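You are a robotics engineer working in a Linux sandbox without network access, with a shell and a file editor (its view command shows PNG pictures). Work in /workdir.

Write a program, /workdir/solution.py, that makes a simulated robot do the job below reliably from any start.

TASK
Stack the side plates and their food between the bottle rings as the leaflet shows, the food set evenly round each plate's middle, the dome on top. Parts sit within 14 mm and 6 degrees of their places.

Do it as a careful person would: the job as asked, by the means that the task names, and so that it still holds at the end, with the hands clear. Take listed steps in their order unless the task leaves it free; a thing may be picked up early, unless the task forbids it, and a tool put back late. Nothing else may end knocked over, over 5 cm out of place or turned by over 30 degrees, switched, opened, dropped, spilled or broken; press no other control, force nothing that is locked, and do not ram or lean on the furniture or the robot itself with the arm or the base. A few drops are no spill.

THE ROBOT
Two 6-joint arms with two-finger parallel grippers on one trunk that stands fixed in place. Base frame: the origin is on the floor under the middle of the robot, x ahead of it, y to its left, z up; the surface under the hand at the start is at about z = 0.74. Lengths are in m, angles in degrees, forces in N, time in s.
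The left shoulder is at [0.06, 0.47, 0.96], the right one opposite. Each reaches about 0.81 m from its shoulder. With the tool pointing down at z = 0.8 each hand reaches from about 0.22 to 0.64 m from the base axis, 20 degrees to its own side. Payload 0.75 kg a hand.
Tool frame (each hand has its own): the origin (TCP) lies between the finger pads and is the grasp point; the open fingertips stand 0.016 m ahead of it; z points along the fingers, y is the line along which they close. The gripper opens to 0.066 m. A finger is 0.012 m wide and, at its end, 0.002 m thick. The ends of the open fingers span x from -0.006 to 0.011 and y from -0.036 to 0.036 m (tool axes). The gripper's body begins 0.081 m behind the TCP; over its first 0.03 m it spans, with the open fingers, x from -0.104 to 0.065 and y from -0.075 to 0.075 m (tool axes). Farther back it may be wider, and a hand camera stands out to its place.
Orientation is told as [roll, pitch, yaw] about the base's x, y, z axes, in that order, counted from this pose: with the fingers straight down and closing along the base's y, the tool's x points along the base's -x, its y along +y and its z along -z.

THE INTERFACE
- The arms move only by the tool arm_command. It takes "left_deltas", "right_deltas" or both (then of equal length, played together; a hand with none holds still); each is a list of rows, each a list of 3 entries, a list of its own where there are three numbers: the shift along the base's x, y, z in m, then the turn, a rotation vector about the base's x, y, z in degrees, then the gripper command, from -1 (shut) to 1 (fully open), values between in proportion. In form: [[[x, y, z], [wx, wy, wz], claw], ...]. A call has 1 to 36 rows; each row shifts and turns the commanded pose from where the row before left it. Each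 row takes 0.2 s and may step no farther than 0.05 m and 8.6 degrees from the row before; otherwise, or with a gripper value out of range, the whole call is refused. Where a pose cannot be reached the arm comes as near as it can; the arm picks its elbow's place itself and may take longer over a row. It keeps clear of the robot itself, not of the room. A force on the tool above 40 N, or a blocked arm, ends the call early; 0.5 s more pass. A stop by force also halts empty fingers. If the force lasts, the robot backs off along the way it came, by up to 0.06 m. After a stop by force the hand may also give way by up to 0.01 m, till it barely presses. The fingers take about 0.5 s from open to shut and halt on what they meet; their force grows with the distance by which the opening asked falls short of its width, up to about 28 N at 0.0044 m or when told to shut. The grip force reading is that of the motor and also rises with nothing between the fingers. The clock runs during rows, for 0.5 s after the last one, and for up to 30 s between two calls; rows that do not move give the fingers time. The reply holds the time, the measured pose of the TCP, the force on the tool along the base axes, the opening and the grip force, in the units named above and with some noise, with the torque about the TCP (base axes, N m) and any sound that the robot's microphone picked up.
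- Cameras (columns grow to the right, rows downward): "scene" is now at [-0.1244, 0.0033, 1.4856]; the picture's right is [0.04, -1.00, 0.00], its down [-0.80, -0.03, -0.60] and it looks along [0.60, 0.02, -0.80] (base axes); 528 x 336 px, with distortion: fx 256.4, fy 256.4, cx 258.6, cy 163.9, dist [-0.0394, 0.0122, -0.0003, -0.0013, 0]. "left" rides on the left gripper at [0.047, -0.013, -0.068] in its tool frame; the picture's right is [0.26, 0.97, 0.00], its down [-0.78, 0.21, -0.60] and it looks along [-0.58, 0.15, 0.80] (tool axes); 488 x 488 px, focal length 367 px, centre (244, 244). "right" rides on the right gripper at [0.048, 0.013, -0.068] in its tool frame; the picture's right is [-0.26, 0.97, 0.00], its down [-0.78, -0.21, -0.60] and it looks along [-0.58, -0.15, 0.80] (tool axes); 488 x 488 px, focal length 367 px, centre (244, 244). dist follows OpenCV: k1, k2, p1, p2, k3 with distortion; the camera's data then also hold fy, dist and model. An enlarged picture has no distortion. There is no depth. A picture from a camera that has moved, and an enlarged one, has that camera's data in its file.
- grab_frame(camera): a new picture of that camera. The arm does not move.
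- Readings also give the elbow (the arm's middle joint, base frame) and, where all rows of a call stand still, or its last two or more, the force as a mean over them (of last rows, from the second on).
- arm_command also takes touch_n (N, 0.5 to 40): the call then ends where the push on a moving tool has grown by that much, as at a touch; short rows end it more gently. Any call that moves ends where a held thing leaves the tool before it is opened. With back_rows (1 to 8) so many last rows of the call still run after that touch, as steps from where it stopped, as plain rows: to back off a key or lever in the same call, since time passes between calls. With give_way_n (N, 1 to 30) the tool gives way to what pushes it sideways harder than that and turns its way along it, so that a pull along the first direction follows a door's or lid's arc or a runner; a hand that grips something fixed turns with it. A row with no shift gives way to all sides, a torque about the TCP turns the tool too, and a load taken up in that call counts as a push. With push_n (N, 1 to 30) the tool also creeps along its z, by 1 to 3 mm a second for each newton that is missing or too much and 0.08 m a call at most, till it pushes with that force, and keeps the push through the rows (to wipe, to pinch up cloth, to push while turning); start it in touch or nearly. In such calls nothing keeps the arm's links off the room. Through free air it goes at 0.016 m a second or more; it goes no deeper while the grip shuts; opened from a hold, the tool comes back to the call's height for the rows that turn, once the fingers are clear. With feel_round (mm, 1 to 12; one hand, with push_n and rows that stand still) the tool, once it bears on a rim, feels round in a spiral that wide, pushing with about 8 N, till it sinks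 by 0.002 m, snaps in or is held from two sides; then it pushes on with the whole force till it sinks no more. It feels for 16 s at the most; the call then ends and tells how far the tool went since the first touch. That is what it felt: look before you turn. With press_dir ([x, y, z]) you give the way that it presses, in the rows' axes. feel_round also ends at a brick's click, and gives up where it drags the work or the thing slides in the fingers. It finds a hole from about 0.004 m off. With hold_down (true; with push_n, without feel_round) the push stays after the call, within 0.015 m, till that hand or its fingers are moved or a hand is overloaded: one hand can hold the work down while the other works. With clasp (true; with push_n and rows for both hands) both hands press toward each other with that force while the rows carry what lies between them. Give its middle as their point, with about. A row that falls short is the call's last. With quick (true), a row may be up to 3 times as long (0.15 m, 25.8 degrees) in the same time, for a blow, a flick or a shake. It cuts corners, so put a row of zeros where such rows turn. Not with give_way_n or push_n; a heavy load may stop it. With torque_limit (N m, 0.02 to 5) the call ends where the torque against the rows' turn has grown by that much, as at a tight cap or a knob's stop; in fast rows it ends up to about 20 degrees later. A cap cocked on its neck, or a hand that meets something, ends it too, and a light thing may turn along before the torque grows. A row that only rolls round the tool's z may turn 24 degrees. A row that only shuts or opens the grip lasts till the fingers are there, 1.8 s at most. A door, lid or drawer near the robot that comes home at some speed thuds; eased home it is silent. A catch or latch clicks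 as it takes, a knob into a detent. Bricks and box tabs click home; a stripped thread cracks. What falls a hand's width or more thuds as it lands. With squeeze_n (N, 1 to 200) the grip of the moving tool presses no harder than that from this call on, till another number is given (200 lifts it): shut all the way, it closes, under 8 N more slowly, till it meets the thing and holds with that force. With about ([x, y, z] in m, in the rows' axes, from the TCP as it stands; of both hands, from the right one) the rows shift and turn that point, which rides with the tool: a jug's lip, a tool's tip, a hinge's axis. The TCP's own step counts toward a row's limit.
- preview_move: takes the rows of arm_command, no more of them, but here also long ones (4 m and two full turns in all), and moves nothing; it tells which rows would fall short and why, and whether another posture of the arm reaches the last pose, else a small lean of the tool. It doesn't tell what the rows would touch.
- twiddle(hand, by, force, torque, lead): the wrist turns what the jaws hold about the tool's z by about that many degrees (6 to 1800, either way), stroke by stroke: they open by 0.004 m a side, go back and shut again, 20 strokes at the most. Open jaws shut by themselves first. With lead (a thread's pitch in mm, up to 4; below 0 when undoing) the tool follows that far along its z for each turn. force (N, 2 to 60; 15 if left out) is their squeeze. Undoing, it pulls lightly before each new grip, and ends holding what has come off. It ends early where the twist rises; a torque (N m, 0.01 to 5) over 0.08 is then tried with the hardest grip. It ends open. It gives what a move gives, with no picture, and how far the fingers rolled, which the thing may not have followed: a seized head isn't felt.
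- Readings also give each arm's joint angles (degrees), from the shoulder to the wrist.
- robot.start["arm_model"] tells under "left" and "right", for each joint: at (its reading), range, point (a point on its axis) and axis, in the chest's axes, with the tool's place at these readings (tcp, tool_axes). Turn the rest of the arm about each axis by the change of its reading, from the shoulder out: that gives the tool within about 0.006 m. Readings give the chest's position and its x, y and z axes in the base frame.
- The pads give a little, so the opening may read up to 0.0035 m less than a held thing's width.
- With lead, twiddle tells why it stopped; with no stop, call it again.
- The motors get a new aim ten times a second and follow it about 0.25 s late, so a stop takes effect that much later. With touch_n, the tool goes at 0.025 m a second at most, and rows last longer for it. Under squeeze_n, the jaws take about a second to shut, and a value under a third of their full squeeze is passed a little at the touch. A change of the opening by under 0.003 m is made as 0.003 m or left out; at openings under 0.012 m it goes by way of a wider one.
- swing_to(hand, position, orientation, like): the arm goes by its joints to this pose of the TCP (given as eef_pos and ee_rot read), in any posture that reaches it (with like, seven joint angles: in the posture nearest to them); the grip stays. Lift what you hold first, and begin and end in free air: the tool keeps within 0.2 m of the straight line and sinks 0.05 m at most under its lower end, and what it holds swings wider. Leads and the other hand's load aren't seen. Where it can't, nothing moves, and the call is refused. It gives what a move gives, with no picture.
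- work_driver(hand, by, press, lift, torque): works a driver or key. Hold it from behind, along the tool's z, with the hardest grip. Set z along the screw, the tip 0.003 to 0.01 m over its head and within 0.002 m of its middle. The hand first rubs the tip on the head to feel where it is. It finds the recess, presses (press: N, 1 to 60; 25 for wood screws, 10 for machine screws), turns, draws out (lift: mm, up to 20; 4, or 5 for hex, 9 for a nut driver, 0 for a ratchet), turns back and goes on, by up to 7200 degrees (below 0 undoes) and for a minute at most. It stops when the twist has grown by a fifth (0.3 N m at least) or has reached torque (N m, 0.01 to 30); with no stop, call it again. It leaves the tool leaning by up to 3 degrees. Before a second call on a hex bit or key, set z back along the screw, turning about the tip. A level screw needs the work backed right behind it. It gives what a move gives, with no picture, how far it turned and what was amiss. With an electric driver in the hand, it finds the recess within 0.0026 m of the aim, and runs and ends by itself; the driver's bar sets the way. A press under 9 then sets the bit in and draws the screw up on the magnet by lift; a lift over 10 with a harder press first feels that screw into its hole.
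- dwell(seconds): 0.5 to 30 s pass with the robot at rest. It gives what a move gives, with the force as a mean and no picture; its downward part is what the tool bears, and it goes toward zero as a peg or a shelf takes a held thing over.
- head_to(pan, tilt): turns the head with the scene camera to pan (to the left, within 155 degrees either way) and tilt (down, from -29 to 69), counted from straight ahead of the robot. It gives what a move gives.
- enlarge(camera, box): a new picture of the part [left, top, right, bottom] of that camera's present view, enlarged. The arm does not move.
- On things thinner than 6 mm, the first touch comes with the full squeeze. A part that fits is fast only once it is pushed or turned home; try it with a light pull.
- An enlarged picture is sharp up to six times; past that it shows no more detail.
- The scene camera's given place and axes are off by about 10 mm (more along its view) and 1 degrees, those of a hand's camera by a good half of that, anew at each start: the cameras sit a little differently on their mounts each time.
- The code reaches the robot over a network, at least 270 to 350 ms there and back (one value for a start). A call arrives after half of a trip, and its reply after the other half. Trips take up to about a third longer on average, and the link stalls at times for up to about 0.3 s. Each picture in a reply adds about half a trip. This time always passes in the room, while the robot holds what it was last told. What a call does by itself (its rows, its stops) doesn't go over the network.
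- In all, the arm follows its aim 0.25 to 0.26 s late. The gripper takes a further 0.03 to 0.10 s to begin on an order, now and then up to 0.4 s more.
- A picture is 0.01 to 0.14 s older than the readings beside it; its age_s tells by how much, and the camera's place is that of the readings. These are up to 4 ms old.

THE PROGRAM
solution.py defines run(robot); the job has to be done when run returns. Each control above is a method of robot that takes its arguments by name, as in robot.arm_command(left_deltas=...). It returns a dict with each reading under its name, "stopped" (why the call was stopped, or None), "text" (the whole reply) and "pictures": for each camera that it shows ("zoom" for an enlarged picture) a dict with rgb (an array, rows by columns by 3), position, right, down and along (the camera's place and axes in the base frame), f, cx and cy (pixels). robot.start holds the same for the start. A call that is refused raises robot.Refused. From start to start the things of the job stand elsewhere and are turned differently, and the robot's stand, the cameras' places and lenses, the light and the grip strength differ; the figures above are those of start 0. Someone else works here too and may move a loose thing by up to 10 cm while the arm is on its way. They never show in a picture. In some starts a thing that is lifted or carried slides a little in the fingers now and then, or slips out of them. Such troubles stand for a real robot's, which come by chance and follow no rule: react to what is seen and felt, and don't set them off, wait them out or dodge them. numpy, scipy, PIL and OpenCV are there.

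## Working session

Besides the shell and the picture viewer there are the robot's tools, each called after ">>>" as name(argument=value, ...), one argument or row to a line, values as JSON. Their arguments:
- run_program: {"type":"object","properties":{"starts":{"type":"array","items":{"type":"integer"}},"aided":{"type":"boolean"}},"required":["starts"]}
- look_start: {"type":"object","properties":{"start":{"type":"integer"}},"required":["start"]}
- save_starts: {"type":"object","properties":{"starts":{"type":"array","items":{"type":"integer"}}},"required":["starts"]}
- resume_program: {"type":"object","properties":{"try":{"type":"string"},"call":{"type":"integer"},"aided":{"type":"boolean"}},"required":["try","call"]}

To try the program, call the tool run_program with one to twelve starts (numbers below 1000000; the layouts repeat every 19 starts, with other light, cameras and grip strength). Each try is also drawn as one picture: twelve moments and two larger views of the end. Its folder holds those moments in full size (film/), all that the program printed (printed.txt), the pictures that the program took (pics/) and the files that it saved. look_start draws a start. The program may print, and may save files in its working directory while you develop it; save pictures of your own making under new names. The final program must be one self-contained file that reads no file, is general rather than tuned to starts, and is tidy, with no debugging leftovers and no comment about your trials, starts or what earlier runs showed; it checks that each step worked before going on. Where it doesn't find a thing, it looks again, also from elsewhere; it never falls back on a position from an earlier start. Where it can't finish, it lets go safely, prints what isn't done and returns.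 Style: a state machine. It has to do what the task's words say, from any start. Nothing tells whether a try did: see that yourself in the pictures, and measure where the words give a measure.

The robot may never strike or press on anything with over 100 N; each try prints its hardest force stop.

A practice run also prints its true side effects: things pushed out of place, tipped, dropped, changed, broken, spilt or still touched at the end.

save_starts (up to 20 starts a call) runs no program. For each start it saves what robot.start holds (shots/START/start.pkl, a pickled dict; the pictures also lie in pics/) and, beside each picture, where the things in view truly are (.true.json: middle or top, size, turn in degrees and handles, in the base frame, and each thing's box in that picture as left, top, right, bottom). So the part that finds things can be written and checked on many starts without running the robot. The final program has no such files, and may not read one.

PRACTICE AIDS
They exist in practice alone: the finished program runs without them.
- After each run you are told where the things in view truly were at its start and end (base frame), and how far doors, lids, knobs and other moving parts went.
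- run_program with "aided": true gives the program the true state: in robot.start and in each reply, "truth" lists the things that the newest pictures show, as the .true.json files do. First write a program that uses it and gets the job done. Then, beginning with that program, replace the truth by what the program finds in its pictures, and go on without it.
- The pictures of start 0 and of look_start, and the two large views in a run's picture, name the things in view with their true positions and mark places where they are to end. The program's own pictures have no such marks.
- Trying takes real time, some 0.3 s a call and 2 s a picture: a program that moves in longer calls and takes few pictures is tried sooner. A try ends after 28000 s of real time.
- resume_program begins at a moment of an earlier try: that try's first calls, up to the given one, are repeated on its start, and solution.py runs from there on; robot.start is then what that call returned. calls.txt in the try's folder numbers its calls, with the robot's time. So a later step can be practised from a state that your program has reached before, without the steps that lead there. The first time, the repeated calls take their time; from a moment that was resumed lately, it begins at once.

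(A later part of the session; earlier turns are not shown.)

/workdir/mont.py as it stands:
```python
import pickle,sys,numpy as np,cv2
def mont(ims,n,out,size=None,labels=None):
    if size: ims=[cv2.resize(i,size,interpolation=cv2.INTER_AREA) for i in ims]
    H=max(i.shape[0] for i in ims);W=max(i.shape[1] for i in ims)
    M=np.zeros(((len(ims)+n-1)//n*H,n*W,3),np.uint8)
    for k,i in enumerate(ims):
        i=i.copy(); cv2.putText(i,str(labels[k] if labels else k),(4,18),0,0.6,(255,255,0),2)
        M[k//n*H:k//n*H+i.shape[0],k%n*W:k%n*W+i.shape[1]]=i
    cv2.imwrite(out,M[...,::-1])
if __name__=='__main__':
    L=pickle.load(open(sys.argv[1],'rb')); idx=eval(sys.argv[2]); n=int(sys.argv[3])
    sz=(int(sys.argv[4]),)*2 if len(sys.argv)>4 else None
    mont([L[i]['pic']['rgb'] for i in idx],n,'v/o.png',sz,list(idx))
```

```bash
cd /workdir && cat src/p6_body.py src/p7_calibration.py
```

```text
# ---------------------------------------------------------------- moving and looking

class Mishap(Exception):
    """A step did not go as planned; the message says how."""


ROWS_PER_CALL = 36
BRISK, STEADY, SLOW = 0.028, 0.018, 0.008
PLAY_REVERSAL = 0.3 * DEG
HAND_SKIN = np.vstack([loft([block[0] * [1, 0.02, 1]] + block, 10 * MM) for block in GRIPPER_BODY])
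FINGER_SKIN = np.vstack([loft(FINGERTIP, 3 * MM), loft(FINGER_ROOT, 7 * MM)])


def tool_skin(opening):
    return np.vstack([HAND_SKIN] + both_fingers(FINGER_SKIN, opening))


def raised(tools, height):
    tools = tools.copy()
    tools[..., 2, 3] += height
    return tools


def backed(tool, length):
    return tool @ pose(-length * Z)


def within_limits(joints):
    return ((joints > JOINT_LOW - 3 * DEG) & (joints < JOINT_HIGH + 3 * DEG)).all(-1)


def line(start, end):
    twist = twist_between(start, end)
    return np.array([nudged(start, share * twist) for share in np.linspace(0, 1, 9)])


def in_reach(arm, tools):
    """The tool poses, drawn toward the shoulder as far as the arm needs to reach them."""
    wrist = tools[:, :3, 3] - WRIST_TO_TCP * tools[:, :3, 2] - arm.shoulder
    most = np.sqrt(np.maximum(0.599 ** 2 - wrist[:, 2] ** 2, 0.01))
    excess = np.maximum(np.linalg.norm(wrist[:, :2], axis=1) - most, 0)
    tools = tools.copy()
    tools[:, :2, 3] -= unit(wrist[:, :2]) * excess[:, None]
    return tools


def swing(arm, goal, bulge):
    """Tool poses from here to the goal, round the shoulder, tipping the tool no more than needed."""
    start, share = arm.tool, np.linspace(0, 1, 41)
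    change = arm.joints_for(goal) - arm.joints
    spin = change[0] - change[5]
    whole = goal[:3, :3] @ start[:3, :3].T
    spin += wrapped(np.arctan2(whole[1, 0] - whole[0, 1], whole[0, 0] + whole[1, 1]) - spin)
    tip = Rotation.from_matrix(rotation(-spin * Z) @ whole).as_rotvec()
    wrists = np.array([backed(tool, WRIST_TO_TCP)[:3, 3] - arm.shoulder for tool in (start, goal)])
    radius, bearing, height = (np.interp(share, [0, 1], ends) for ends in (
        np.hypot(wrists[:, 0], wrists[:, 1]), np.arctan2(wrists[:, 1], wrists[:, 0]), wrists[:, 2]))
    radius += bulge * np.sin(np.pi * share)
    wrists = arm.shoulder + np.c_[radius * np.cos(bearing), radius * np.sin(bearing), height]
    return np.array([backed(pose(wrist, rotation(s * spin * Z) @ rotation(s * tip) @ start[:3, :3]),
                            -WRIST_TO_TCP) for wrist, s in zip(wrists, share)])


def route(arm, goal, ground, skin, margins=(24 * MM, 12 * MM, 4 * MM)):
    """A low path to the goal on which these points of the tool's frame clear the ground."""
    for margin in margins:
        options = []
        for bulge in (0, -0.06, 0.06, -0.13):
            level = swing(arm, goal, bulge)
            run = np.r_[0, np.cumsum(np.linalg.norm(np.diff(level[:, :3, 3], axis=0), axis=1) + 2 * MM)]
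            tools, lift = in_reach(arm, level), np.zeros(len(level))
            for _ in range(3):
                need = lift + max(margin, 15 * MM) - ground.gap(apply(tools, skin), margin)
                lift = np.maximum(lift, (need - 0.8 * np.abs(run[:, None] - run)).max(1))
                tools = in_reach(arm, raised(level, np.minimum(lift, 0.3)))
            path = np.vstack([line(arm.tool, tools[0]), tools, line(tools[-1], goal)])
            joints = arm.joints_for(path)
            if (lift.max() < 0.3 and within_limits(joints[9:]).all()
                    and np.abs(np.diff(joints, axis=0)).max() < 30 * DEG):
                options.append((lift.mean() + 0.2 * abs(bulge), path))
        if options:
            return min(options, key=lambda option: option[0])[1]
    raise Mishap(f'the {arm.name} hand has no clear path')


class Body:
    """The robot's controls, in terms of true poses."""

    def __init__(self, robot):
        self.robot = robot
        self.head = Head()
        self.arms = [Arm('left', 1), Arm('right', -1)]
        self.overview = None
        self.read(robot.start)
        for arm in self.arms:
            arm.aim = arm.reading(arm.joints)
            arm.mount = inverse(arm.aim) @ camera_pose(robot.start['pictures'][arm.name])

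    def read(self, reply):
        for arm in self.arms:
            axes = Rotation.from_euler('xyz', reply[arm.name + '_ee_rot'], degrees=True)
            rounded = np.delete(reply[arm.name + '_joint angles'], 2) * DEG
            arm.joints = rounded * [-arm.side, 1, 1, -arm.side, 1, -arm.side]
            arm.refine(pose(reply[arm.name + '_eef_pos'], axes.as_matrix() @ DOWN))
            arm.opening = reply[arm.name + '_width']
        return reply

    def send(self, arm, aims, **options):
        """Commands these poses row by row, and then a row of rest."""
        rows = []
        for aim in aims:
            twist = twist_between(arm.aim, aim)
            count = 1 + int(max(np.linalg.norm(twist[:3]) / 0.045, np.linalg.norm(twist[3:]) / (8 * DEG)))
            rows += [[(twist[:3] / count).tolist(), (twist[3:] / count / DEG).tolist(), arm.claw]] * count
            arm.aim = aim
        rows.append([[0, 0, 0], [0, 0, 0], arm.claw])
        for part in np.array_split(np.arange(len(rows)), -(-len(rows) // ROWS_PER_CALL)):
            deltas = {arm.name + '_deltas': [rows[index] for index in part]}
            reply = self.read(self.robot.arm_command(**deltas, **options))
            if reply['stopped']:
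                arm.aim, arm.play = arm.reading(arm.joints + arm.sag), np.zeros(6)
                raise Mishap(reply['stopped'])

    def follow(self, arm, tools, pace, free=True):
        """Moves through true tool poses, making up for the joints' play and sag.

        `pace` is the longest step of a row. The sag is learnt anew from moves that end `free`.
        """
        path = np.vstack([arm.joints, arm.joints_for(tools)[1:]])
        if not np.isfinite(path).all():
            raise Mishap(f'a pose is out of the {arm.name} hand\'s reach')
        steps = np.maximum(np.linalg.norm(np.diff(tools[:, :3, 3], axis=0), axis=1) / pace,
                           np.abs(np.diff(path, axis=0)).max(1) / (4 * pace))
        run = np.r_[0, np.cumsum(steps + 1e-6)]
        share = np.linspace(0, 1, int(1.5 * run[-1]) + 2)
        path = np.column_stack([np.interp(share ** 2 * (3 - 2 * share) * run[-1], run, joint)
                                for joint in path.T])
        commands = []
        for before, joints in zip(path[:-1], path[1:]):
            arm.play = np.clip(arm.play + 2 * (joints - before) / PLAY_REVERSAL, -1, 1)
            commands.append(joints + arm.sag + arm.play * JOINT_PLAY)
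        self.send(arm, [arm.reading(joints) for joints in commands])
        if free:
            arm.sag = np.clip(arm.sag + path[-1] - arm.joints, -4 * DEG, 4 * DEG)

    def slide(self, arm, goal, pace=SLOW, free=True):
        self.follow(arm, line(arm.tool, goal), pace, free)

    def travel(self, arm, goal, ground, load=np.zeros((0, 3)), pace=BRISK, **options):
        """Goes to a pose over the ground; `load` holds the points of a thing in the tool's frame."""
        skin = np.vstack([tool_skin(arm.opening), load])
        self.follow(arm, route(arm, goal, ground, skin, **options), pace)

    def settle(self, arm, goal, tolerance=1.2 * MM):
        """Closes in on a pose in free air; gives the distance that is left."""
        for attempt in range(6):
            error = twist_between(arm.tool, goal)
            left = max(np.linalg.norm(error[:3]), 0.1 * np.linalg.norm(error[3:]))
            if left < tolerance * (1 + attempt / 5) or attempt == 5:
                return left
            self.slide(arm, goal)

    def grip(self, arm, opening, **options):
        arm.claw = float(np.clip(2 * opening / FULL_OPENING - 1, -1, 1))
        self.send(arm, [arm.aim], **options)

    def hide_arms(self, view, margin):
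        for arm in self.arms:
            for block in arm.blocks()[4:8] if arm is view.rig else arm.blocks():
                view.cover(view.clear, block, 0, margin)
        return view

    def hand_view(self, arm, margin=3):
        picture = self.robot.grab_frame(camera=arm.name)['pictures'][arm.name]
        arm.refine(camera_pose(picture) @ inverse(arm.mount))
        return self.hide_arms(View(picture, arm, arm.joints), margin)

    def enlarged(self, box):
        reply = self.robot.enlarge(camera='scene', box=[int(edge) for edge in box])
        return reply['pictures']['zoom']

    def face_table(self, pan, tilt_down):
        """Turns the head, and takes a picture of all that it sees."""
        self.robot.head_to(pan=pan, tilt=tilt_down)
        rows, columns = self.robot.start['pictures']['scene']['rgb'].shape[:2]
        self.overview = self.enlarged([0, 0, columns, rows])

    def scene_picture(self, points):
        """An enlarged picture of the scene camera round these points."""
        whole = View(self.overview, self.head)
        size = np.array(whole.clear.shape[::-1])
        pixels = whole.project(points)
        low, high = pixels.min(0).clip(0, size), pixels.max(0).clip(0, size)
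        half = min(0.5, max(1 / 12, ((high - low + 16) / size).max() / 2)) * size
        middle = np.clip((low + high) / 2, half, size - half)
        return self.enlarged(np.r_[middle - half, middle + half])

    def scene_view(self, points):
        return self.hide_arms(View(self.scene_picture(points), self.head), 3)


# ---------------------------------------------------------------- calibration

LANDMARKS = PLATES + [RING, DOME]
VIEW_SLACK = np.r_[[0.5 * MM] * 3, [0.07 * DEG] * 3]
ROUGH_SLACK = np.r_[[2 * MM] * 3, [0.3 * DEG] * 3]


def looking_at(arm, point, distance_off, axes):
    """The tool pose with these axes at which the hand's camera looks at the point."""
    return pose(point - axes @ (arm.mount @ [0, 0, distance_off, 1])[:3], axes)


def lookouts(arm, points, ground, count):
    """Safe tool poses, at assorted turns and leans, that each look at one of these points."""
    draw = np.random.default_rng(count)
    tools = np.array([
        looking_at(arm, points[draw.integers(len(points))], draw.uniform(0.24, 0.4),
                   rotation(np.r_[draw.uniform(-30, 30, 2), 0] * DEG)
                   @ rotation(draw.uniform(-np.pi, np.pi) * Z) @ DOWN) for _ in range(count)])
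    joints = arm.joints_for(tools)
    room = np.minimum(joints - JOINT_LOW, JOINT_HIGH - joints).min(1)
    tools = tools[(room > 10 * DEG) & (tools[:, 0, 3] > 0.25) & (tools[:, 1, 3] * arm.side > -0.1)]
    return tools[ground.gap(apply(tools, tool_skin(FULL_OPENING)[::3]), 0.07) > 0.06]


def telling_poses(arm, tools, count):
    """Of these poses, those that together tell most about the arm, in an order of short moves."""
    joints = arm.joints_for(tools)
    gains = []
    for angles in joints:
        slope = arm.slope(angles, arm.mount)
        camera = (arm.tool_at(angles) @ arm.mount)[:3, 3]
        slope = np.linalg.solve(twist_about(camera), slope) / VIEW_SLACK[:, None]
        gains.append(slope.T @ slope)
    known, chosen = np.diag(Arm.SPREAD ** -2.0), []
    for _ in range(min(count, len(tools))):
        worth = np.linalg.slogdet(known + np.array(gains))[1]
        worth[chosen] = -np.inf
        chosen.append(worth.argmax())
        known = known + gains[chosen[-1]]
    return tools[sorted(chosen, key=lambda index: joints[index, 5] - joints[index, 0])]


def align(view, things):
    """Finds a hand camera's pose from the things in its picture; gives those that fit there."""
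    near = [thing for thing in things if view.sees(thing.skin()[::20]).mean() > 0.15]
    if not near:
        return []
    axes = view.camera[:3, :3].T
    shifts = square_grid(0.045, 2.5 * MM, axes[0], axes[1])
    guesses = []
    for roll, ahead in itertools.product(span(6 * DEG, 2 * DEG), (-0.015, 0, 0.015)):
        view.offset = np.r_[ahead * axes[2], roll * axes[2]]
        view.refresh()
        scores = sweep(view, [(thing.shape, thing.pose) for thing in near], shifts, 5 * MM)
        guesses.append((scores.max(), view.offset - np.r_[shifts[scores.argmax()], 0, 0, 0]))
    view.offset = max(guesses, key=lambda guess: guess[0])[1]
    view.refresh()
    adjust([(view, thing) for thing in near], {view: np.r_[[0.03] * 3, [0.1] * 3]}, 6 * MM)
    return [thing for thing in near if agreement([view], thing)[0] > 0.45]


def finger_view(arm, views):
    """A view in the tool's frame, in which only the open fingers stay dark."""
    view = copy.copy(views[0])
    view.rgb = np.percentile([other.rgb for other in views], 75, axis=0).astype(np.float32)
    view.clear = np.ones_like(view.clear)
    view.told, view.joints, view.offset, view.cache = arm.mount, None, np.zeros(6), {}
    view.refresh()
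    return view


def calibrate_arm(body, arm, things, ground):
    """Looks at the large things from many sides; gives the (view, thing) pairs that fit."""
    landmarks = [thing for thing in things if thing.shape in LANDMARKS]
    tools = lookouts(arm, [thing.centre for thing in landmarks], ground, 2500)
    pairs, views = [], []
    for tool in telling_poses(arm, tools, 10):
        body.travel(arm, tool, ground, margins=(0.06, 0.04))
        view = body.hand_view(arm, 12)
        seen = align(view, landmarks)
        if seen:
            views.append(view)
            pairs += [(view, thing) for thing in seen]
            adjust(pairs, {arm: Arm.SPREAD, **dict.fromkeys(views, 2 * ROUGH_SLACK)}, 3 * MM)
        view.cache.clear()
    pairs = [(view, thing) for view, thing in pairs if agreement([view], thing)[0] > 0.45]
    if len({view for view, _ in pairs}) < 6:
        arm.offset = np.zeros(18)
        raise Mishap(f'too few pictures of the {arm.name} hand fit the things on the table')
    fingers, tips = finger_view(arm, views), Thing(FINGERS, np.eye(4))
    adjust([(fingers, tips)], {fingers: np.r_[[6 * MM] * 3, [0.2 * DEG] * 3]}, 8 * MM)
    return pairs + [(fingers, tips)]


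def adjust_all(body, pairs):
    """Fits both arms, the scene camera and the things to all the pictures at once."""
    rigs = {body.head: Head.SPREAD, **dict.fromkeys(body.arms, Arm.SPREAD)}
    things = {thing: LEVEL for _, thing in pairs if thing.shape is not FINGERS}
    views = [view for view, _ in pairs if view.rig is not body.head]
    for slack, widest in ((ROUGH_SLACK, 4 * MM), (VIEW_SLACK, 2 * MM)):
        adjust(pairs, {**rigs, **things, **dict.fromkeys(views, slack)}, widest)
```

```bash
cd /workdir && cat src/p8_planner.py; cat lib.py; cat t_plan.py
```

```text
# ---------------------------------------------------------------- planning grasps

PAD = np.array([2.6, 0, 7.7]) * MM
LEANS = (0, 12, -12, 23, -23, 33, -33)
PICK_SPARES = {16 * MM: 0.0, 10 * MM: 1.0}
RELEASE_SPARES = {12 * MM: 0.0, 8 * MM: 0.3, 5 * MM: 1.0}
RELAY_COST = 2.5


class Handling:
    """How a kind of thing is held: tool poses in its frame, and the turns that leave it alike.

    A grip is (fingertips' middle in mm, yaw of the closing line from y, roll, width in mm, cost).
    """

    def __init__(self, grips, squeeze, pace, turns, rolls=(0,), leans=LEANS):
        holds, widths, costs = [], [], []
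        for (tips, yaw, roll, width, cost), lean, flip in itertools.product(grips, leans, (0, np.pi)):
            lean *= DEG
            upright = pose(np.array(tips) * MM, rotation(yaw * DEG * Z) @ DOWN) @ turn(roll * DEG * X)
            pad = backed(upright, 8 * MM * np.cos(lean) + 6 * MM * abs(np.sin(lean)))
            holds.append(pad @ turn(lean * Y) @ turn(flip * Z) @ pose(-PAD))
            widths.append(width * MM)
            costs.append(cost + (lean / (30 * DEG)) ** 2)
        self.holds, self.widths, self.costs = np.array(holds), np.array(widths), np.array(costs)
        self.squeeze, self.pace = squeeze, pace
        alike = list(itertools.product(np.arange(turns) * 2 * np.pi / turns, np.array(rolls) * DEG))
        self.alike = np.array([turn(yaw * Z) @ turn(roll * X) for yaw, roll in alike])
        self.alike_costs = np.array([(roll / (30 * DEG)) ** 2 for _, roll in alike])


HANDLING = {
    **dict.fromkeys(PLATES, Handling([((0, 88.5, -1.5), 0, 25, 4, 0)], 200, STEADY, 36, leans=(0,))),
    RING: Handling([((0, 64.3, 6), 0, 0, 2, 0)], 200, BRISK, 4),
    DOME: Handling([((0, 0, 37), yaw, 0, 41, 0) for yaw in range(0, 90, 15)], 14, STEADY, 4),
    APPLE: Handling([((0, -0.5, -9), 0, 6, 28, 0)], 6, BRISK, 1),
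    BROWNIE: Handling([((0, 0, z), yaw, 0, width, cost) for yaw, width in ((90, 45), (0, 34))
                       for z, cost in ((-6, 0), (0, 1))], 4.5, BRISK, 2),
    PEPPER: Handling([((6, 0, z), 0, 0, 27, cost) for z, cost in ((-6.5, 0), (-2.5, 1.5))],
                     6, BRISK, 1, rolls=(0, 15, -15, 30, -30)),
}


@dataclass
class Transfer:
    """One thing's way from where it lies to a goal, in one hand."""
    cost: float
    arm: Arm
    thing: Thing
    start: np.ndarray
    hold: np.ndarray
    width: float
    opening: float
    goal: np.ndarray


def strain(arm, tools):
    """How awkward each tool pose, and the way off it, is for the arm; infinite out of reach."""
    cost = (np.arccos(np.clip(-tools[:, 2, 2], -1, 1)) / (30 * DEG)) ** 2
    for poses in (tools, raised(tools, 0.04), backed(tools, 0.05)):
        joints = arm.joints_for(poses)
        room = np.minimum(joints - JOINT_LOW, JOINT_HIGH - joints)
        cost += np.where(room > 0, np.exp(-np.abs(room) / (8 * DEG)), np.inf).sum(1)
    return cost


def crowding(tools, openings, ground):
    """How closely the hand is hemmed in at each pose and opening; infinite where it collides."""
    hand = apply(tools, HAND_SKIN)
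    outward = tools[:, None, :3, 1] * openings[:, None, None] / 2
    fingers = np.hstack([apply(tools, FINGER_SKIN * [1, side, 1]) + side * outward for side in (1, -1)])
    cost = np.zeros(len(tools))
    for margin, price in ((0, np.inf), (2 * MM, 3.0), (4 * MM, 1.0), (8 * MM, 0.4)):
        gap = np.minimum(ground.gap(fingers, margin), ground.gap(hand, 12 * MM + 3 * margin) - 5 * MM)
        cost[gap < 0] += price
    return cost


def rate_holds(arm, shape, frame, ground, spares, holds=None, widths=None):
    """For each hold on a thing at this pose: its least cost, the thing's pose and the opening."""
    handling = HANDLING[shape]
    if holds is None:
        holds, widths = handling.holds, handling.widths
    frames = frame @ handling.alike
    tools = (frames[:, None] @ holds).reshape(-1, 4, 4)
    cost = strain(arm, tools) + np.repeat(handling.alike_costs, len(holds))
    cost += 0.1 * np.nan_to_num(np.abs(arm.joints_for(tools) - arm.joints).max(1))
    openings = np.minimum(np.add.outer(list(spares), np.tile(widths, len(frames))), FULL_OPENING)
    cost = np.add.outer(list(spares.values()), cost)
    for row, opening in zip(cost, openings):
        reached = np.isfinite(row)
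        row[reached] += crowding(tools[reached], opening[reached], ground)
    cost, openings = cost.reshape(-1, len(holds)), openings.reshape(-1, len(holds))
    best, each = cost.argmin(0), np.arange(len(holds))
    return cost[best, each], frames[best % len(frames)], openings[best, each]


def plan_transfer(arm, thing, goal, ground, picks=None):
    """The best way for this arm to take the thing straight to the goal."""
    handling = HANDLING[thing.shape]
    cost, starts, openings = picks or rate_holds(arm, thing.shape, thing.pose, ground, PICK_SPARES)
    cost = cost + handling.costs + rate_holds(arm, thing.shape, goal, ground, RELEASE_SPARES)[0]
    best = cost.argmin()
    return Transfer(cost[best], arm, thing, starts[best], handling.holds[best],
                    handling.widths[best], openings[best], goal)


def room_on_table(ground):
    """For each cell of the map, how far the bare table reaches round it."""
    bare = (np.abs(ground.grown[0] - TABLE_Z) < MM).astype(np.uint8)
    near_edge = cv2.dilate((ground.grown[0] == FLOOR).astype(np.uint8), np.ones((35, 35), np.uint8))
    return cv2.distanceTransform(bare & (1 - near_edge), cv2.DIST_L2, 5) * CELL


def free_spots(shape, ground, site, shoulders, count):
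    """Poses on the bare table, clear of the stack's site, that are near to these shoulders."""
    places = cell_centres()[::4, ::4]
    room = room_on_table(ground)[::4, ::4] - shape.radius
    room = np.minimum(room, np.linalg.norm(places - site, axis=-1) - 0.13 - shape.radius)
    cost = 0.7 * np.maximum(0.035 - room, 0) + np.max(
        [np.abs(np.linalg.norm(places - shoulder[:2], axis=-1) - 0.45) for shoulder in shoulders], 0)
    cost[room < 8 * MM] = np.inf
    spots = []
    while len(spots) < count and np.isfinite(cost.min()):
        spots.append(places[np.unravel_index(cost.argmin(), cost.shape)])
        cost[np.linalg.norm(places - spots[-1], axis=-1) < 0.04] = np.inf
    return [level_pose(shape, spot, yaw, TABLE_Z) for spot in spots
            for yaw in turns_of(shape, 45 * DEG if shape in FOOD else 30 * DEG)]


def plan_move(arms, thing, goal, ground, site):
    """The best first transfer toward the goal: straight, or by way of a free spot on the table.

    Without a goal the thing is only set aside.
    """
    shape = thing.shape
    picks = {arm: rate_holds(arm, shape, thing.pose, ground, PICK_SPARES) for arm in arms}
    plans = []
    if goal is not None:
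        plans = [plan_transfer(arm, thing, goal, ground, picks[arm]) for arm in arms]
        ends = {arm: HANDLING[shape].costs + rate_holds(arm, shape, goal, ground, RELEASE_SPARES)[0]
                for arm in arms}
    for first, second in itertools.product(arms, arms):
        last_leg = 0 if goal is None else RELAY_COST + ends[second].min()
        least = (picks[first][0] + HANDLING[shape].costs).min() + last_leg
        if least >= min([plan.cost for plan in plans] + [np.inf]) or goal is None and first is not second:
            continue
        for spot in free_spots(shape, ground, site, [first.shoulder, second.shoulder], 6):
            plans.append(plan_transfer(first, thing, spot, ground, picks[first]))
            if goal is not None and np.isfinite(plans[-1].cost):
                onward = rate_holds(second, shape, spot, ground, PICK_SPARES)[0] + ends[second]
                plans[-1].cost += RELAY_COST + onward.min()
    return min((plan for plan in plans if np.isfinite(plan.cost)), key=lambda plan: plan.cost,
               default=None)


def choose_site(arms, things, table):
    """Where to build: well within one arm's reach, with room all round, and near the food."""
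    places = cell_centres()[::4, ::4]
    others = [thing for thing in things if thing.shape is not NAVY]
    food = np.array([thing.centre[:2] for thing in things if thing.shape in FOOD])
    room = room_on_table(table.bearing(others))[::4, ::4] - NAVY.radius
    wall = cv2.distanceTransform((table.grown[0] < WALL).astype(np.uint8), cv2.DIST_L2, 5)[::4, ::4] * CELL
    to_food = np.linalg.norm(places[..., None, :] - food, axis=-1)
    reach = np.min([np.linalg.norm(places - arm.shoulder[:2], axis=-1) for arm in arms], 0)
    cost = (to_food.mean(-1) + (np.maximum(0.06 - room, 0) / 0.04) ** 2
            + (np.maximum(0.19 - wall, 0) / 0.05) ** 2
            + (np.maximum(0.23 - to_food.min(-1), 0) / 0.05) ** 2
            + (np.maximum(np.abs(reach - 0.44) - 0.04, 0) / 0.05) ** 2)
    cost[(room < 8 * MM) | (reach > 0.56)] = np.inf
    if not np.isfinite(cost.min()):
        return None
    return places[np.unravel_index(cost.argmin(), cost.shape)]
"dev loader: the program's parts as one namespace, plus drawing and log helpers"
import glob,pickle,json,os,sys,time
for _f in sorted(glob.glob('/workdir/src/p*.py')): exec(compile(open(_f).read(),_f,'exec'))
from mont import mont
np.set_printoptions(precision=4,suppress=True,linewidth=190)
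NAMES={'navy':NAVY,'pale blue':BLUE,'patterned':PATTERNED,'ring':RING,'dome':DOME,'apple':APPLE,'brownie':BROWNIE,'pepper':PEPPER,'board':BOARD}
def shape_of(name):
    for k,v in NAMES.items():
        if k in name: return v
def true_things(truth):
    return [Thing(shape_of(t['name']),pose(t['centre'],rotation(Z*t['yaw']*DEG))) for t in truth if shape_of(t['name'])]
def full_truth(s):
    T={}
    for c in('scene','left','right'):
        for t in json.load(open(f'/workdir/shots/{s%19}/pics/000_{c}.true.json'))['things']: T[(t['name'],tuple(t['centre']))]=t
    return list(T.values())
def joints_of(arm,read):
    R=Rotation.from_euler('xyz',read[arm.name+'_ee_rot'],degrees=True).as_matrix()@DOWN
    return arm.solve(pose(read[arm.name+'_eef_pos'],R))
def hand_view(arm,l):
    arm.joints=joints_of(arm,l['read']); arm.opening=l['read'][arm.name+'_width']
    v=View(l['pic'],arm,arm.joints)
    for b in arm.blocks()[4:8]: v.cover(v.clear,b,0,12)
    return v
def draw(view,things,k=1,mask=True):
    im=view.rgb.copy()
    if mask: im[view.clear==0]=im[view.clear==0]*.6+[50,0,50]
    im=cv2.resize(im.clip(0,255).astype(np.uint8),None,fx=k,fy=k,interpolation=cv2.INTER_CUBIC)
    for t in things:
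        if view.depth(t.centre)<.02: continue
        for cue,P,N in outline(view,t.shape,t.pose):
            for u,n in zip((view.project(P)+.5)*k-.5,N):
                if np.abs(u).max()<5000: cv2.line(im,tuple((u*16).astype(int)),tuple(((u+n*2)*16).astype(int)),(0,255,0),max(1,int(k*.6)),cv2.LINE_AA,4)
    return im
from lib import *
def table_for(T,s):
    c=cell_centres(); h=np.full(MAP_SHAPE,TABLE_Z,np.float32); navy=[t for t in T if t.shape is NAVY][0]
    wall=-.67 if s in(4,5,9,10,13,15) else -.83; front=min(t.skin()[:,0].min() for t in T if t.shape is BOARD)-.1
    h[c[...,0]<front]=FLOOR; h[(c[...,1]<wall)|(c[...,1]>wall+1.34)]=WALL
    h[(c[...,0]>navy.centre[0]+.15)&(abs(c[...,1]-navy.centre[1]-.32)<.22)]=WALL
    return Ground(h)
if __name__=='__main__':
  ims=[]
  arms=[Arm('left',1),Arm('right',-1)]
  for a in arms: a.joints=a.solve(pose([.29,.36*a.side,1.16],DOWN))
  for s in range(19):
    T=true_things(full_truth(s)); tb=table_for(T,s); site=choose_site(arms,T,tb); g=tb.bearing(T)
    im=cv2.cvtColor(((g.grown[0]-.72)*2000).clip(0,255).astype(np.uint8),cv2.COLOR_GRAY2RGB)
    if site is not None:
        i,j=Ground.cells(site); cv2.circle(im,(int(j),int(i)),48,(255,0,0),2); print(s,site,np.linalg.norm(site-arms[1].shoulder[:2]).round(3),(room_on_table(tb.bearing([t for t in T if t.shape is not NAVY]))[i,j]-.0955).round(3))
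    ims.append(np.ascontiguousarray(im[90:420,100:900][::-1,::-1]))
  mont(ims,4,'v/o.png',(480,198))
```

```bash
cd /workdir && cat e6.py; cat t_surv.py; cat mont.py; head -40 v/all.txt; ls runs; ls runs/010*; cat shots/0/pics/000_scene.true.json | head -c 2500
```

```text
np.set_printoptions(precision=2,suppress=True,linewidth=170)
def run(robot):
    global JOINT_PLAY,PLAY_REVERSAL
    b=Body(robot); flat=Ground(np.full(MAP_SHAPE,TABLE_Z+.1,np.float32))
    U=np.r_[[MM]*3,[DEG]*3]; R={}
    def rep(tag,arm,goal):
        e=twist_between(goal,arm.tool)/U; R.setdefault(tag,[]).append(np.r_[e,(arm.joints-arm.joints_for(goal))/DEG])
    for arm in b.arms: b.follow(arm,route(arm,pose([.29,.36*arm.side,1.16],DOWN),flat,tool_skin(.066)),BRISK)
    arm=b.arms[1]
    for play,rev in(([.25,.65,.25,.05,.05,.25],.3),([.2,.6,.15,0,0,.15],.3),([.3,.7,.4,.1,.1,.3],.8)):
      JOINT_PLAY=np.array(play)*DEG; PLAY_REVERSAL=rev*DEG; rng=np.random.default_rng(1); R={}
      for k in range(10):
        r=rng.uniform(.38,.56); a=rng.uniform(0,50)*DEG
        g=pose(arm.shoulder+[r*np.cos(a),r*np.sin(a),-.02],rotation(Z*rng.uniform(-100,120)*DEG)@rotation(np.r_[rng.uniform(-12,12,2),0]*DEG)@DOWN)
        b.follow(arm,route(arm,g,flat,tool_skin(.066)),BRISK)
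        for i in range(3): b.slide(arm,g); rep(f'fix{min(i,1)}',arm,g)
        g=raised(g,-.03); b.slide(arm,g); rep('down',arm,g)
        for i in range(2): b.slide(arm,g); rep(f'dfix',arm,g)
        g=raised(g,-.005); b.slide(arm,g); rep('last',arm,g)
      for k,v in R.items(): print(k,np.sqrt(np.mean(np.square(v),0)),np.mean(v,0)[2].round(1))
from lib import *
SS=[0,4,11,20,21,22,24,25,26,27,28,29]
def err(t,T):
    c=[u for u in T if u.shape is t.shape]
    u=min(c,key=lambda u:np.linalg.norm(u.centre-t.centre)); return (t.centre-u.centre)*1000,(wrapped(heading(t.pose)-heading(u.pose),2*np.pi/t.shape.symmetry)/DEG if t.shape.symmetry else 0),u
def survey(s):
    L=pickle.load(open(f'runs/007_start{s}/log.pkl','rb')); head=Head(); t0=time.time()
    v=top_view([L[i]['pic'] for i in(0,1,3,2)],head); tr=full_truth(s); T=true_things(tr)
    for t,r in zip(T,[r for r in tr if shape_of(r['name'])]): t.tilt=r['tilt']
    table=map_table(v); things=[]
    for sh,n in((NAVY,3),(RING,2),(DOME,1),(BOARD,1)): things+=find_outlines(v,sh,table,[],n)
    print(s,'%.1fs'%(time.time()-t0),' '.join('%s %.2f'%(t.shape.name[:5],t.score) for t in things))
    big=[err(t,T)[2] for t in things if t.shape is not BOARD]; adjust([(v,t) for t in big],{head:head.SPREAD},.02)
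    things=[best_rest(t.shape,err(t,T)[2].pose,[v],table) if np.linalg.norm(err(t,T)[0])<40 else t for t in things]
    table=map_table(v,things)
    for sh in FOOD:
        f=find_food(v,sh,table.bearing([t for t in things if t.shape not in FOOD]),[],2+(sh is APPLE)); things+=f
        print('  ',sh.name[:5],' | '.join('%.2f %s %.0f t%.0f/%d'%(t.score,err(t,T)[0].round(0),err(t,T)[1],tilt(t.pose)/DEG,err(t,T)[2].tilt) for t in f))
    return v,things,table
if __name__=='__main__':
  ims=[]
  for s in SS[int(sys.argv[1])::2]:
    v,things,table=survey(s); im=draw(v,things)
    h=table.height(v.on_level(np.indices(v.clear.shape)[::-1].reshape(2,-1).T,TABLE_Z)).reshape(v.clear.shape)
    im[h>1,0]=255; im[h<.5,2]=255
    ims.append(im[150:720,100:-100])
  mont(ims,2,f'v/o{sys.argv[1]}.png',(900,347))
import pickle,sys,numpy as np,cv2
def mont(ims,n,out,size=None,labels=None):
    if size: ims=[cv2.resize(i,size,interpolation=cv2.INTER_AREA) for i in ims]
    H=max(i.shape[0] for i in ims);W=max(i.shape[1] for i in ims)
    M=np.zeros(((len(ims)+n-1)//n*H,n*W,3),np.uint8)
    for k,i in enumerate(ims):
        i=i.copy(); cv2.putText(i,str(labels[k] if labels else k),(4,18),0,0.6,(255,255,0),2)
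        M[k//n*H:k//n*H+i.shape[0],k%n*W:k%n*W+i.shape[1]]=i
    cv2.imwrite(out,M[...,::-1])
if __name__=='__main__':
    L=pickle.load(open(sys.argv[1],'rb')); idx=eval(sys.argv[2]); n=int(sys.argv[3])
    sz=(int(sys.argv[4]),)*2 if len(sys.argv)>4 else None
    mont([L[i]['pic']['rgb'] for i in idx],n,'v/o.png',sz,list(idx))
start 0
    navy side plat [0.574, -0.143, 0.75] [0.191, 0.191, 0.02] -88.0 0 [0.74, 0.76] 
    pale blue side [0.58, 0.109, 0.75] [0.191, 0.191, 0.02] -91.0 0 [0.74, 0.76] 
    patterned side [0.69, -0.382, 0.75] [0.191, 0.191, 0.02] -89.0 0 [0.74, 0.76] 
    bottle ring    [0.46, 0.328, 0.77] [0.13, 0.13, 0.06] -84.0 0 [0.74, 0.8] 
    bottle ring    [0.372, 0.134, 0.77] [0.13, 0.13, 0.06] -93.0 0 [0.74, 0.8] 
    bottle dome    [0.447, -0.439, 0.792] [0.13, 0.13, 0.104] 107.0 0 [0.74, 0.844] 
    apple piece    [0.407, -0.063, 0.764] [0.056, 0.029, 0.027] -94.0 0 [0.75, 0.777] 
    apple piece    [0.351, -0.065, 0.764] [0.056, 0.029, 0.027] -94.0 0 [0.75, 0.777] 
    apple piece    [0.412, -0.148, 0.764] [0.056, 0.029, 0.027] -88.0 0 [0.75, 0.777] 
    brownie        [0.299, -0.131, 0.758] [0.045, 0.034, 0.026] 86.0 20 [0.74, 0.776] 
    brownie        [0.433, -0.294, 0.76] [0.045, 0.034, 0.026] -157.0 18 [0.74, 0.78] 
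    mini pepper    [0.354, -0.215, 0.761] [0.06, 0.028, 0.022] 5.0 5 [0.747, 0.775] 
    mini pepper    [0.311, -0.295, 0.752] [0.06, 0.028, 0.022] 112.0 39 [0.732, 0.773] 
    snack board    [0.381, -0.154, 0.745] [0.26, 0.125, 0.01] -88.0 0 [0.74, 0.75] 
start 1
    navy side plat [0.608, -0.136, 0.75] [0.191, 0.191, 0.02] -98.0 0 [0.74, 0.76] 
    pale blue side [0.603, 0.184, 0.75] [0.191, 0.191, 0.02] 95.0 0 [0.74, 0.76] 
    patterned side [0.593, -0.416, 0.75] [0.191, 0.191, 0.02] -97.0 0 [0.74, 0.76] 
    bottle ring    [0.392, 0.276, 0.77] [0.13, 0.13, 0.06] -88.0 0 [0.74, 0.8] 
    bottle ring    [0.383, 0.106, 0.77] [0.13, 0.13, 0.06] 93.0 0 [0.74, 0.8] 
    bottle dome    [0.388, -0.404, 0.792] [0.13, 0.13, 0.104] -79.0 0 [0.74, 0.844] 
    apple piece    [0.419, -0.042, 0.764] [0.056, 0.029, 0.027] -102.0 0 [0.75, 0.777] 
    apple piece    [0.363, -0.036, 0.764] [0.056, 0.029, 0.027] -102.0 0 [0.75, 0.777] 
    apple piece    [0.411, -0.126, 0.764] [0.056, 0.029, 0.027] -97.0 0 [0.75, 0.777] 
    brownie        [0.303, -0.105, 0.758] [0.045, 0.034, 0.026] -105.0 18 [0.74, 0.777] 
    brownie        [0.402, -0.216, 0.763] [0.045, 0.034, 0.026] -91.0 0 [0.75, 0.776] 
    mini pepper    [0.344, -0.184, 0.761] [0.06, 0.028, 0.022] -3.0 5 [0.747, 0.775] 
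    mini pepper    [0.339, -0.232, 0.761] [0.06, 0.028, 0.022] 0.0 5 [0.747, 0.775] 
    snack board    [0.38, -0.128, 0.745] [0.26, 0.125, 0.01] -96.0 0 [0.74, 0.75] 
start 2
    navy side plat [0.579, -0.071, 0.75] [0.191, 0.191, 0.02] -4.0 0 [0.74, 0.76] 
    pale blue side [0.585, 0.209, 0.75] [0.191, 0.191, 0.02] -84.0 0 [0.74, 0.76] 
    patterned side [0.572, -0.363, 0.75] [0.191, 0.191, 0.02] -94.0 0 [0.74, 0.76] 
    bottle ring    [0.379, 0.326, 0.77] [0.13, 0.13, 0.06] -117.0 0 [0.74, 0.8] 
    bottle ring    [0.384, 0.12, 0.77] [0.13, 0.13, 0.06] -98.0 0 [0.74, 0.8] 
    bottle dome    [0.383, -0.383, 0.792] [0.13, 0.13, 0.104] -94.0 0 [0.74, 0.844] 
    apple piece    [0.412, -0.015, 0.764] [0.056, 0.029, 0.027] -95.0 0 [0.75, 0.777] 
    apple piece    [0.356, -0.015, 0.764] [0.056, 0.029, 0.027] -95.0 0 [0.75, 0.777] 
    apple piece    [0.414, -0.1, 0.764] [0.056, 0.029, 0.027] -90.0 0 [0.75, 0.777] 
002_start1
003_start0
004_start0
005_start0
006_start0
006_start11
006_start4
007_start0
007_start11
007_start20
007_start21
007_start22
007_start24
007_start25
007_start26
007_start27
007_start28
007_start29
007_start4
008_start0
008_start11
009_start0
009_start11
010_start0
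010_start11
runs/010_start0:
calls.txt
film
film.png
pics
printed.txt
solution.py

runs/010_start11:
calls.txt
film
film.png
pics
printed.txt
solution.py
{"time_s": 0.0, "things": [{"name": "navy side plate", "centre": [0.574, -0.143, 0.75], "size": [0.191, 0.191, 0.02], "yaw": -88.0, "tilt": 0, "foot_top_z": [0.74, 0.76], "box": [280, 118, 329, 155]}, {"name": "pale blue side plate", "centre": [0.58, 0.109, 0.75], "size": [0.191, 0.191, 0.02], "yaw": -91.0, "tilt": 0, "foot_top_z": [0.74, 0.76], "box": [216, 117, 265, 152]}, {"name": "patterned side plate", "centre": [0.69, -0.382, 0.75], "size": [0.191, 0.191, 0.02], "yaw": -89.0, "tilt": 0, "foot_top_z": [0.74, 0.76], "box": [337, 102, 383, 136]}, {"name": "bottle ring", "centre": [0.46, 0.328, 0.77], "size": [0.13, 0.13, 0.06], "yaw": -84.0, "tilt": 0, "foot_top_z": [0.74, 0.8], "box": [155, 132, 197, 171]}, {"name": "bottle ring", "centre": [0.372, 0.134, 0.77], "size": [0.13, 0.13, 0.06], "yaw": -93.0, "tilt": 0, "foot_top_z": [0.74, 0.8], "box": [205, 152, 247, 194]}, {"name": "bottle dome", "centre": [0.447, -0.439, 0.792], "size": [0.13, 0.13, 0.104], "yaw": 107.0, "tilt": 0, "foot_top_z": [0.74, 0.844], "box": [366, 144, 413, 183]}, {"name": "apple piece", "centre": [0.407, -0.063, 0.764], "size": [0.056, 0.029, 0.027], "yaw": -94.0, "tilt": 0, "foot_top_z": [0.75, 0.777], "box": [276, 165, 292, 174]}, {"name": "apple piece", "centre": [0.351, -0.065, 0.764], "size": [0.056, 0.029, 0.027], "yaw": -94.0, "tilt": 0, "foot_top_z": [0.75, 0.777], "box": [277, 179, 293, 187]}, {"name": "apple piece", "centre": [0.412, -0.148, 0.764], "size": [0.056, 0.029, 0.027], "yaw": -88.0, "tilt": 0, "foot_top_z": [0.75, 0.777], "box": [300, 165, 317, 173]}, {"name": "brownie", "centre": [0.299, -0.131, 0.758], "size": [0.045,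 0.034, 0.026], "yaw": 86.0, "tilt": 20, "foot_top_z": [0.74, 0.776], "box": [298, 190, 314, 203]}, {"name": "brownie", "centre": [0.433, -0.294, 0.76], "size": [0.045, 0.034, 0.026], "yaw": -157.0, "tilt": 18, "foot_top_z": [0.74, 0.78], "box": [341, 158, 357, 172]}, {"name": "mini pepper", "centre": [0.354, -0.215, 0.761], "size": [0.06, 0.028, 0.022], "yaw": 5.0, "tilt": 5, "foot_top_z": [0.747, 0.775], "box": [325, 175, 333, 191]}, {"name": "mini pepper", "centre": [0.311, -0.295, 0.752], "size": [0.06, 0.028, 0.022], "yaw": 112.0, "tilt": 39, "foot_top_z": [0.732, 0.773], "box": [347, 192, 363, 202]}, {"name": "snack board", "centre": [0.381, -0.154, 0.745], "size": [0.26, 0.125, 0.01], "yaw": -88.0, "tilt": 0, "foot_top_z": [0.74, 0.75], "box": [272, 163, 350, 195]}]}
```

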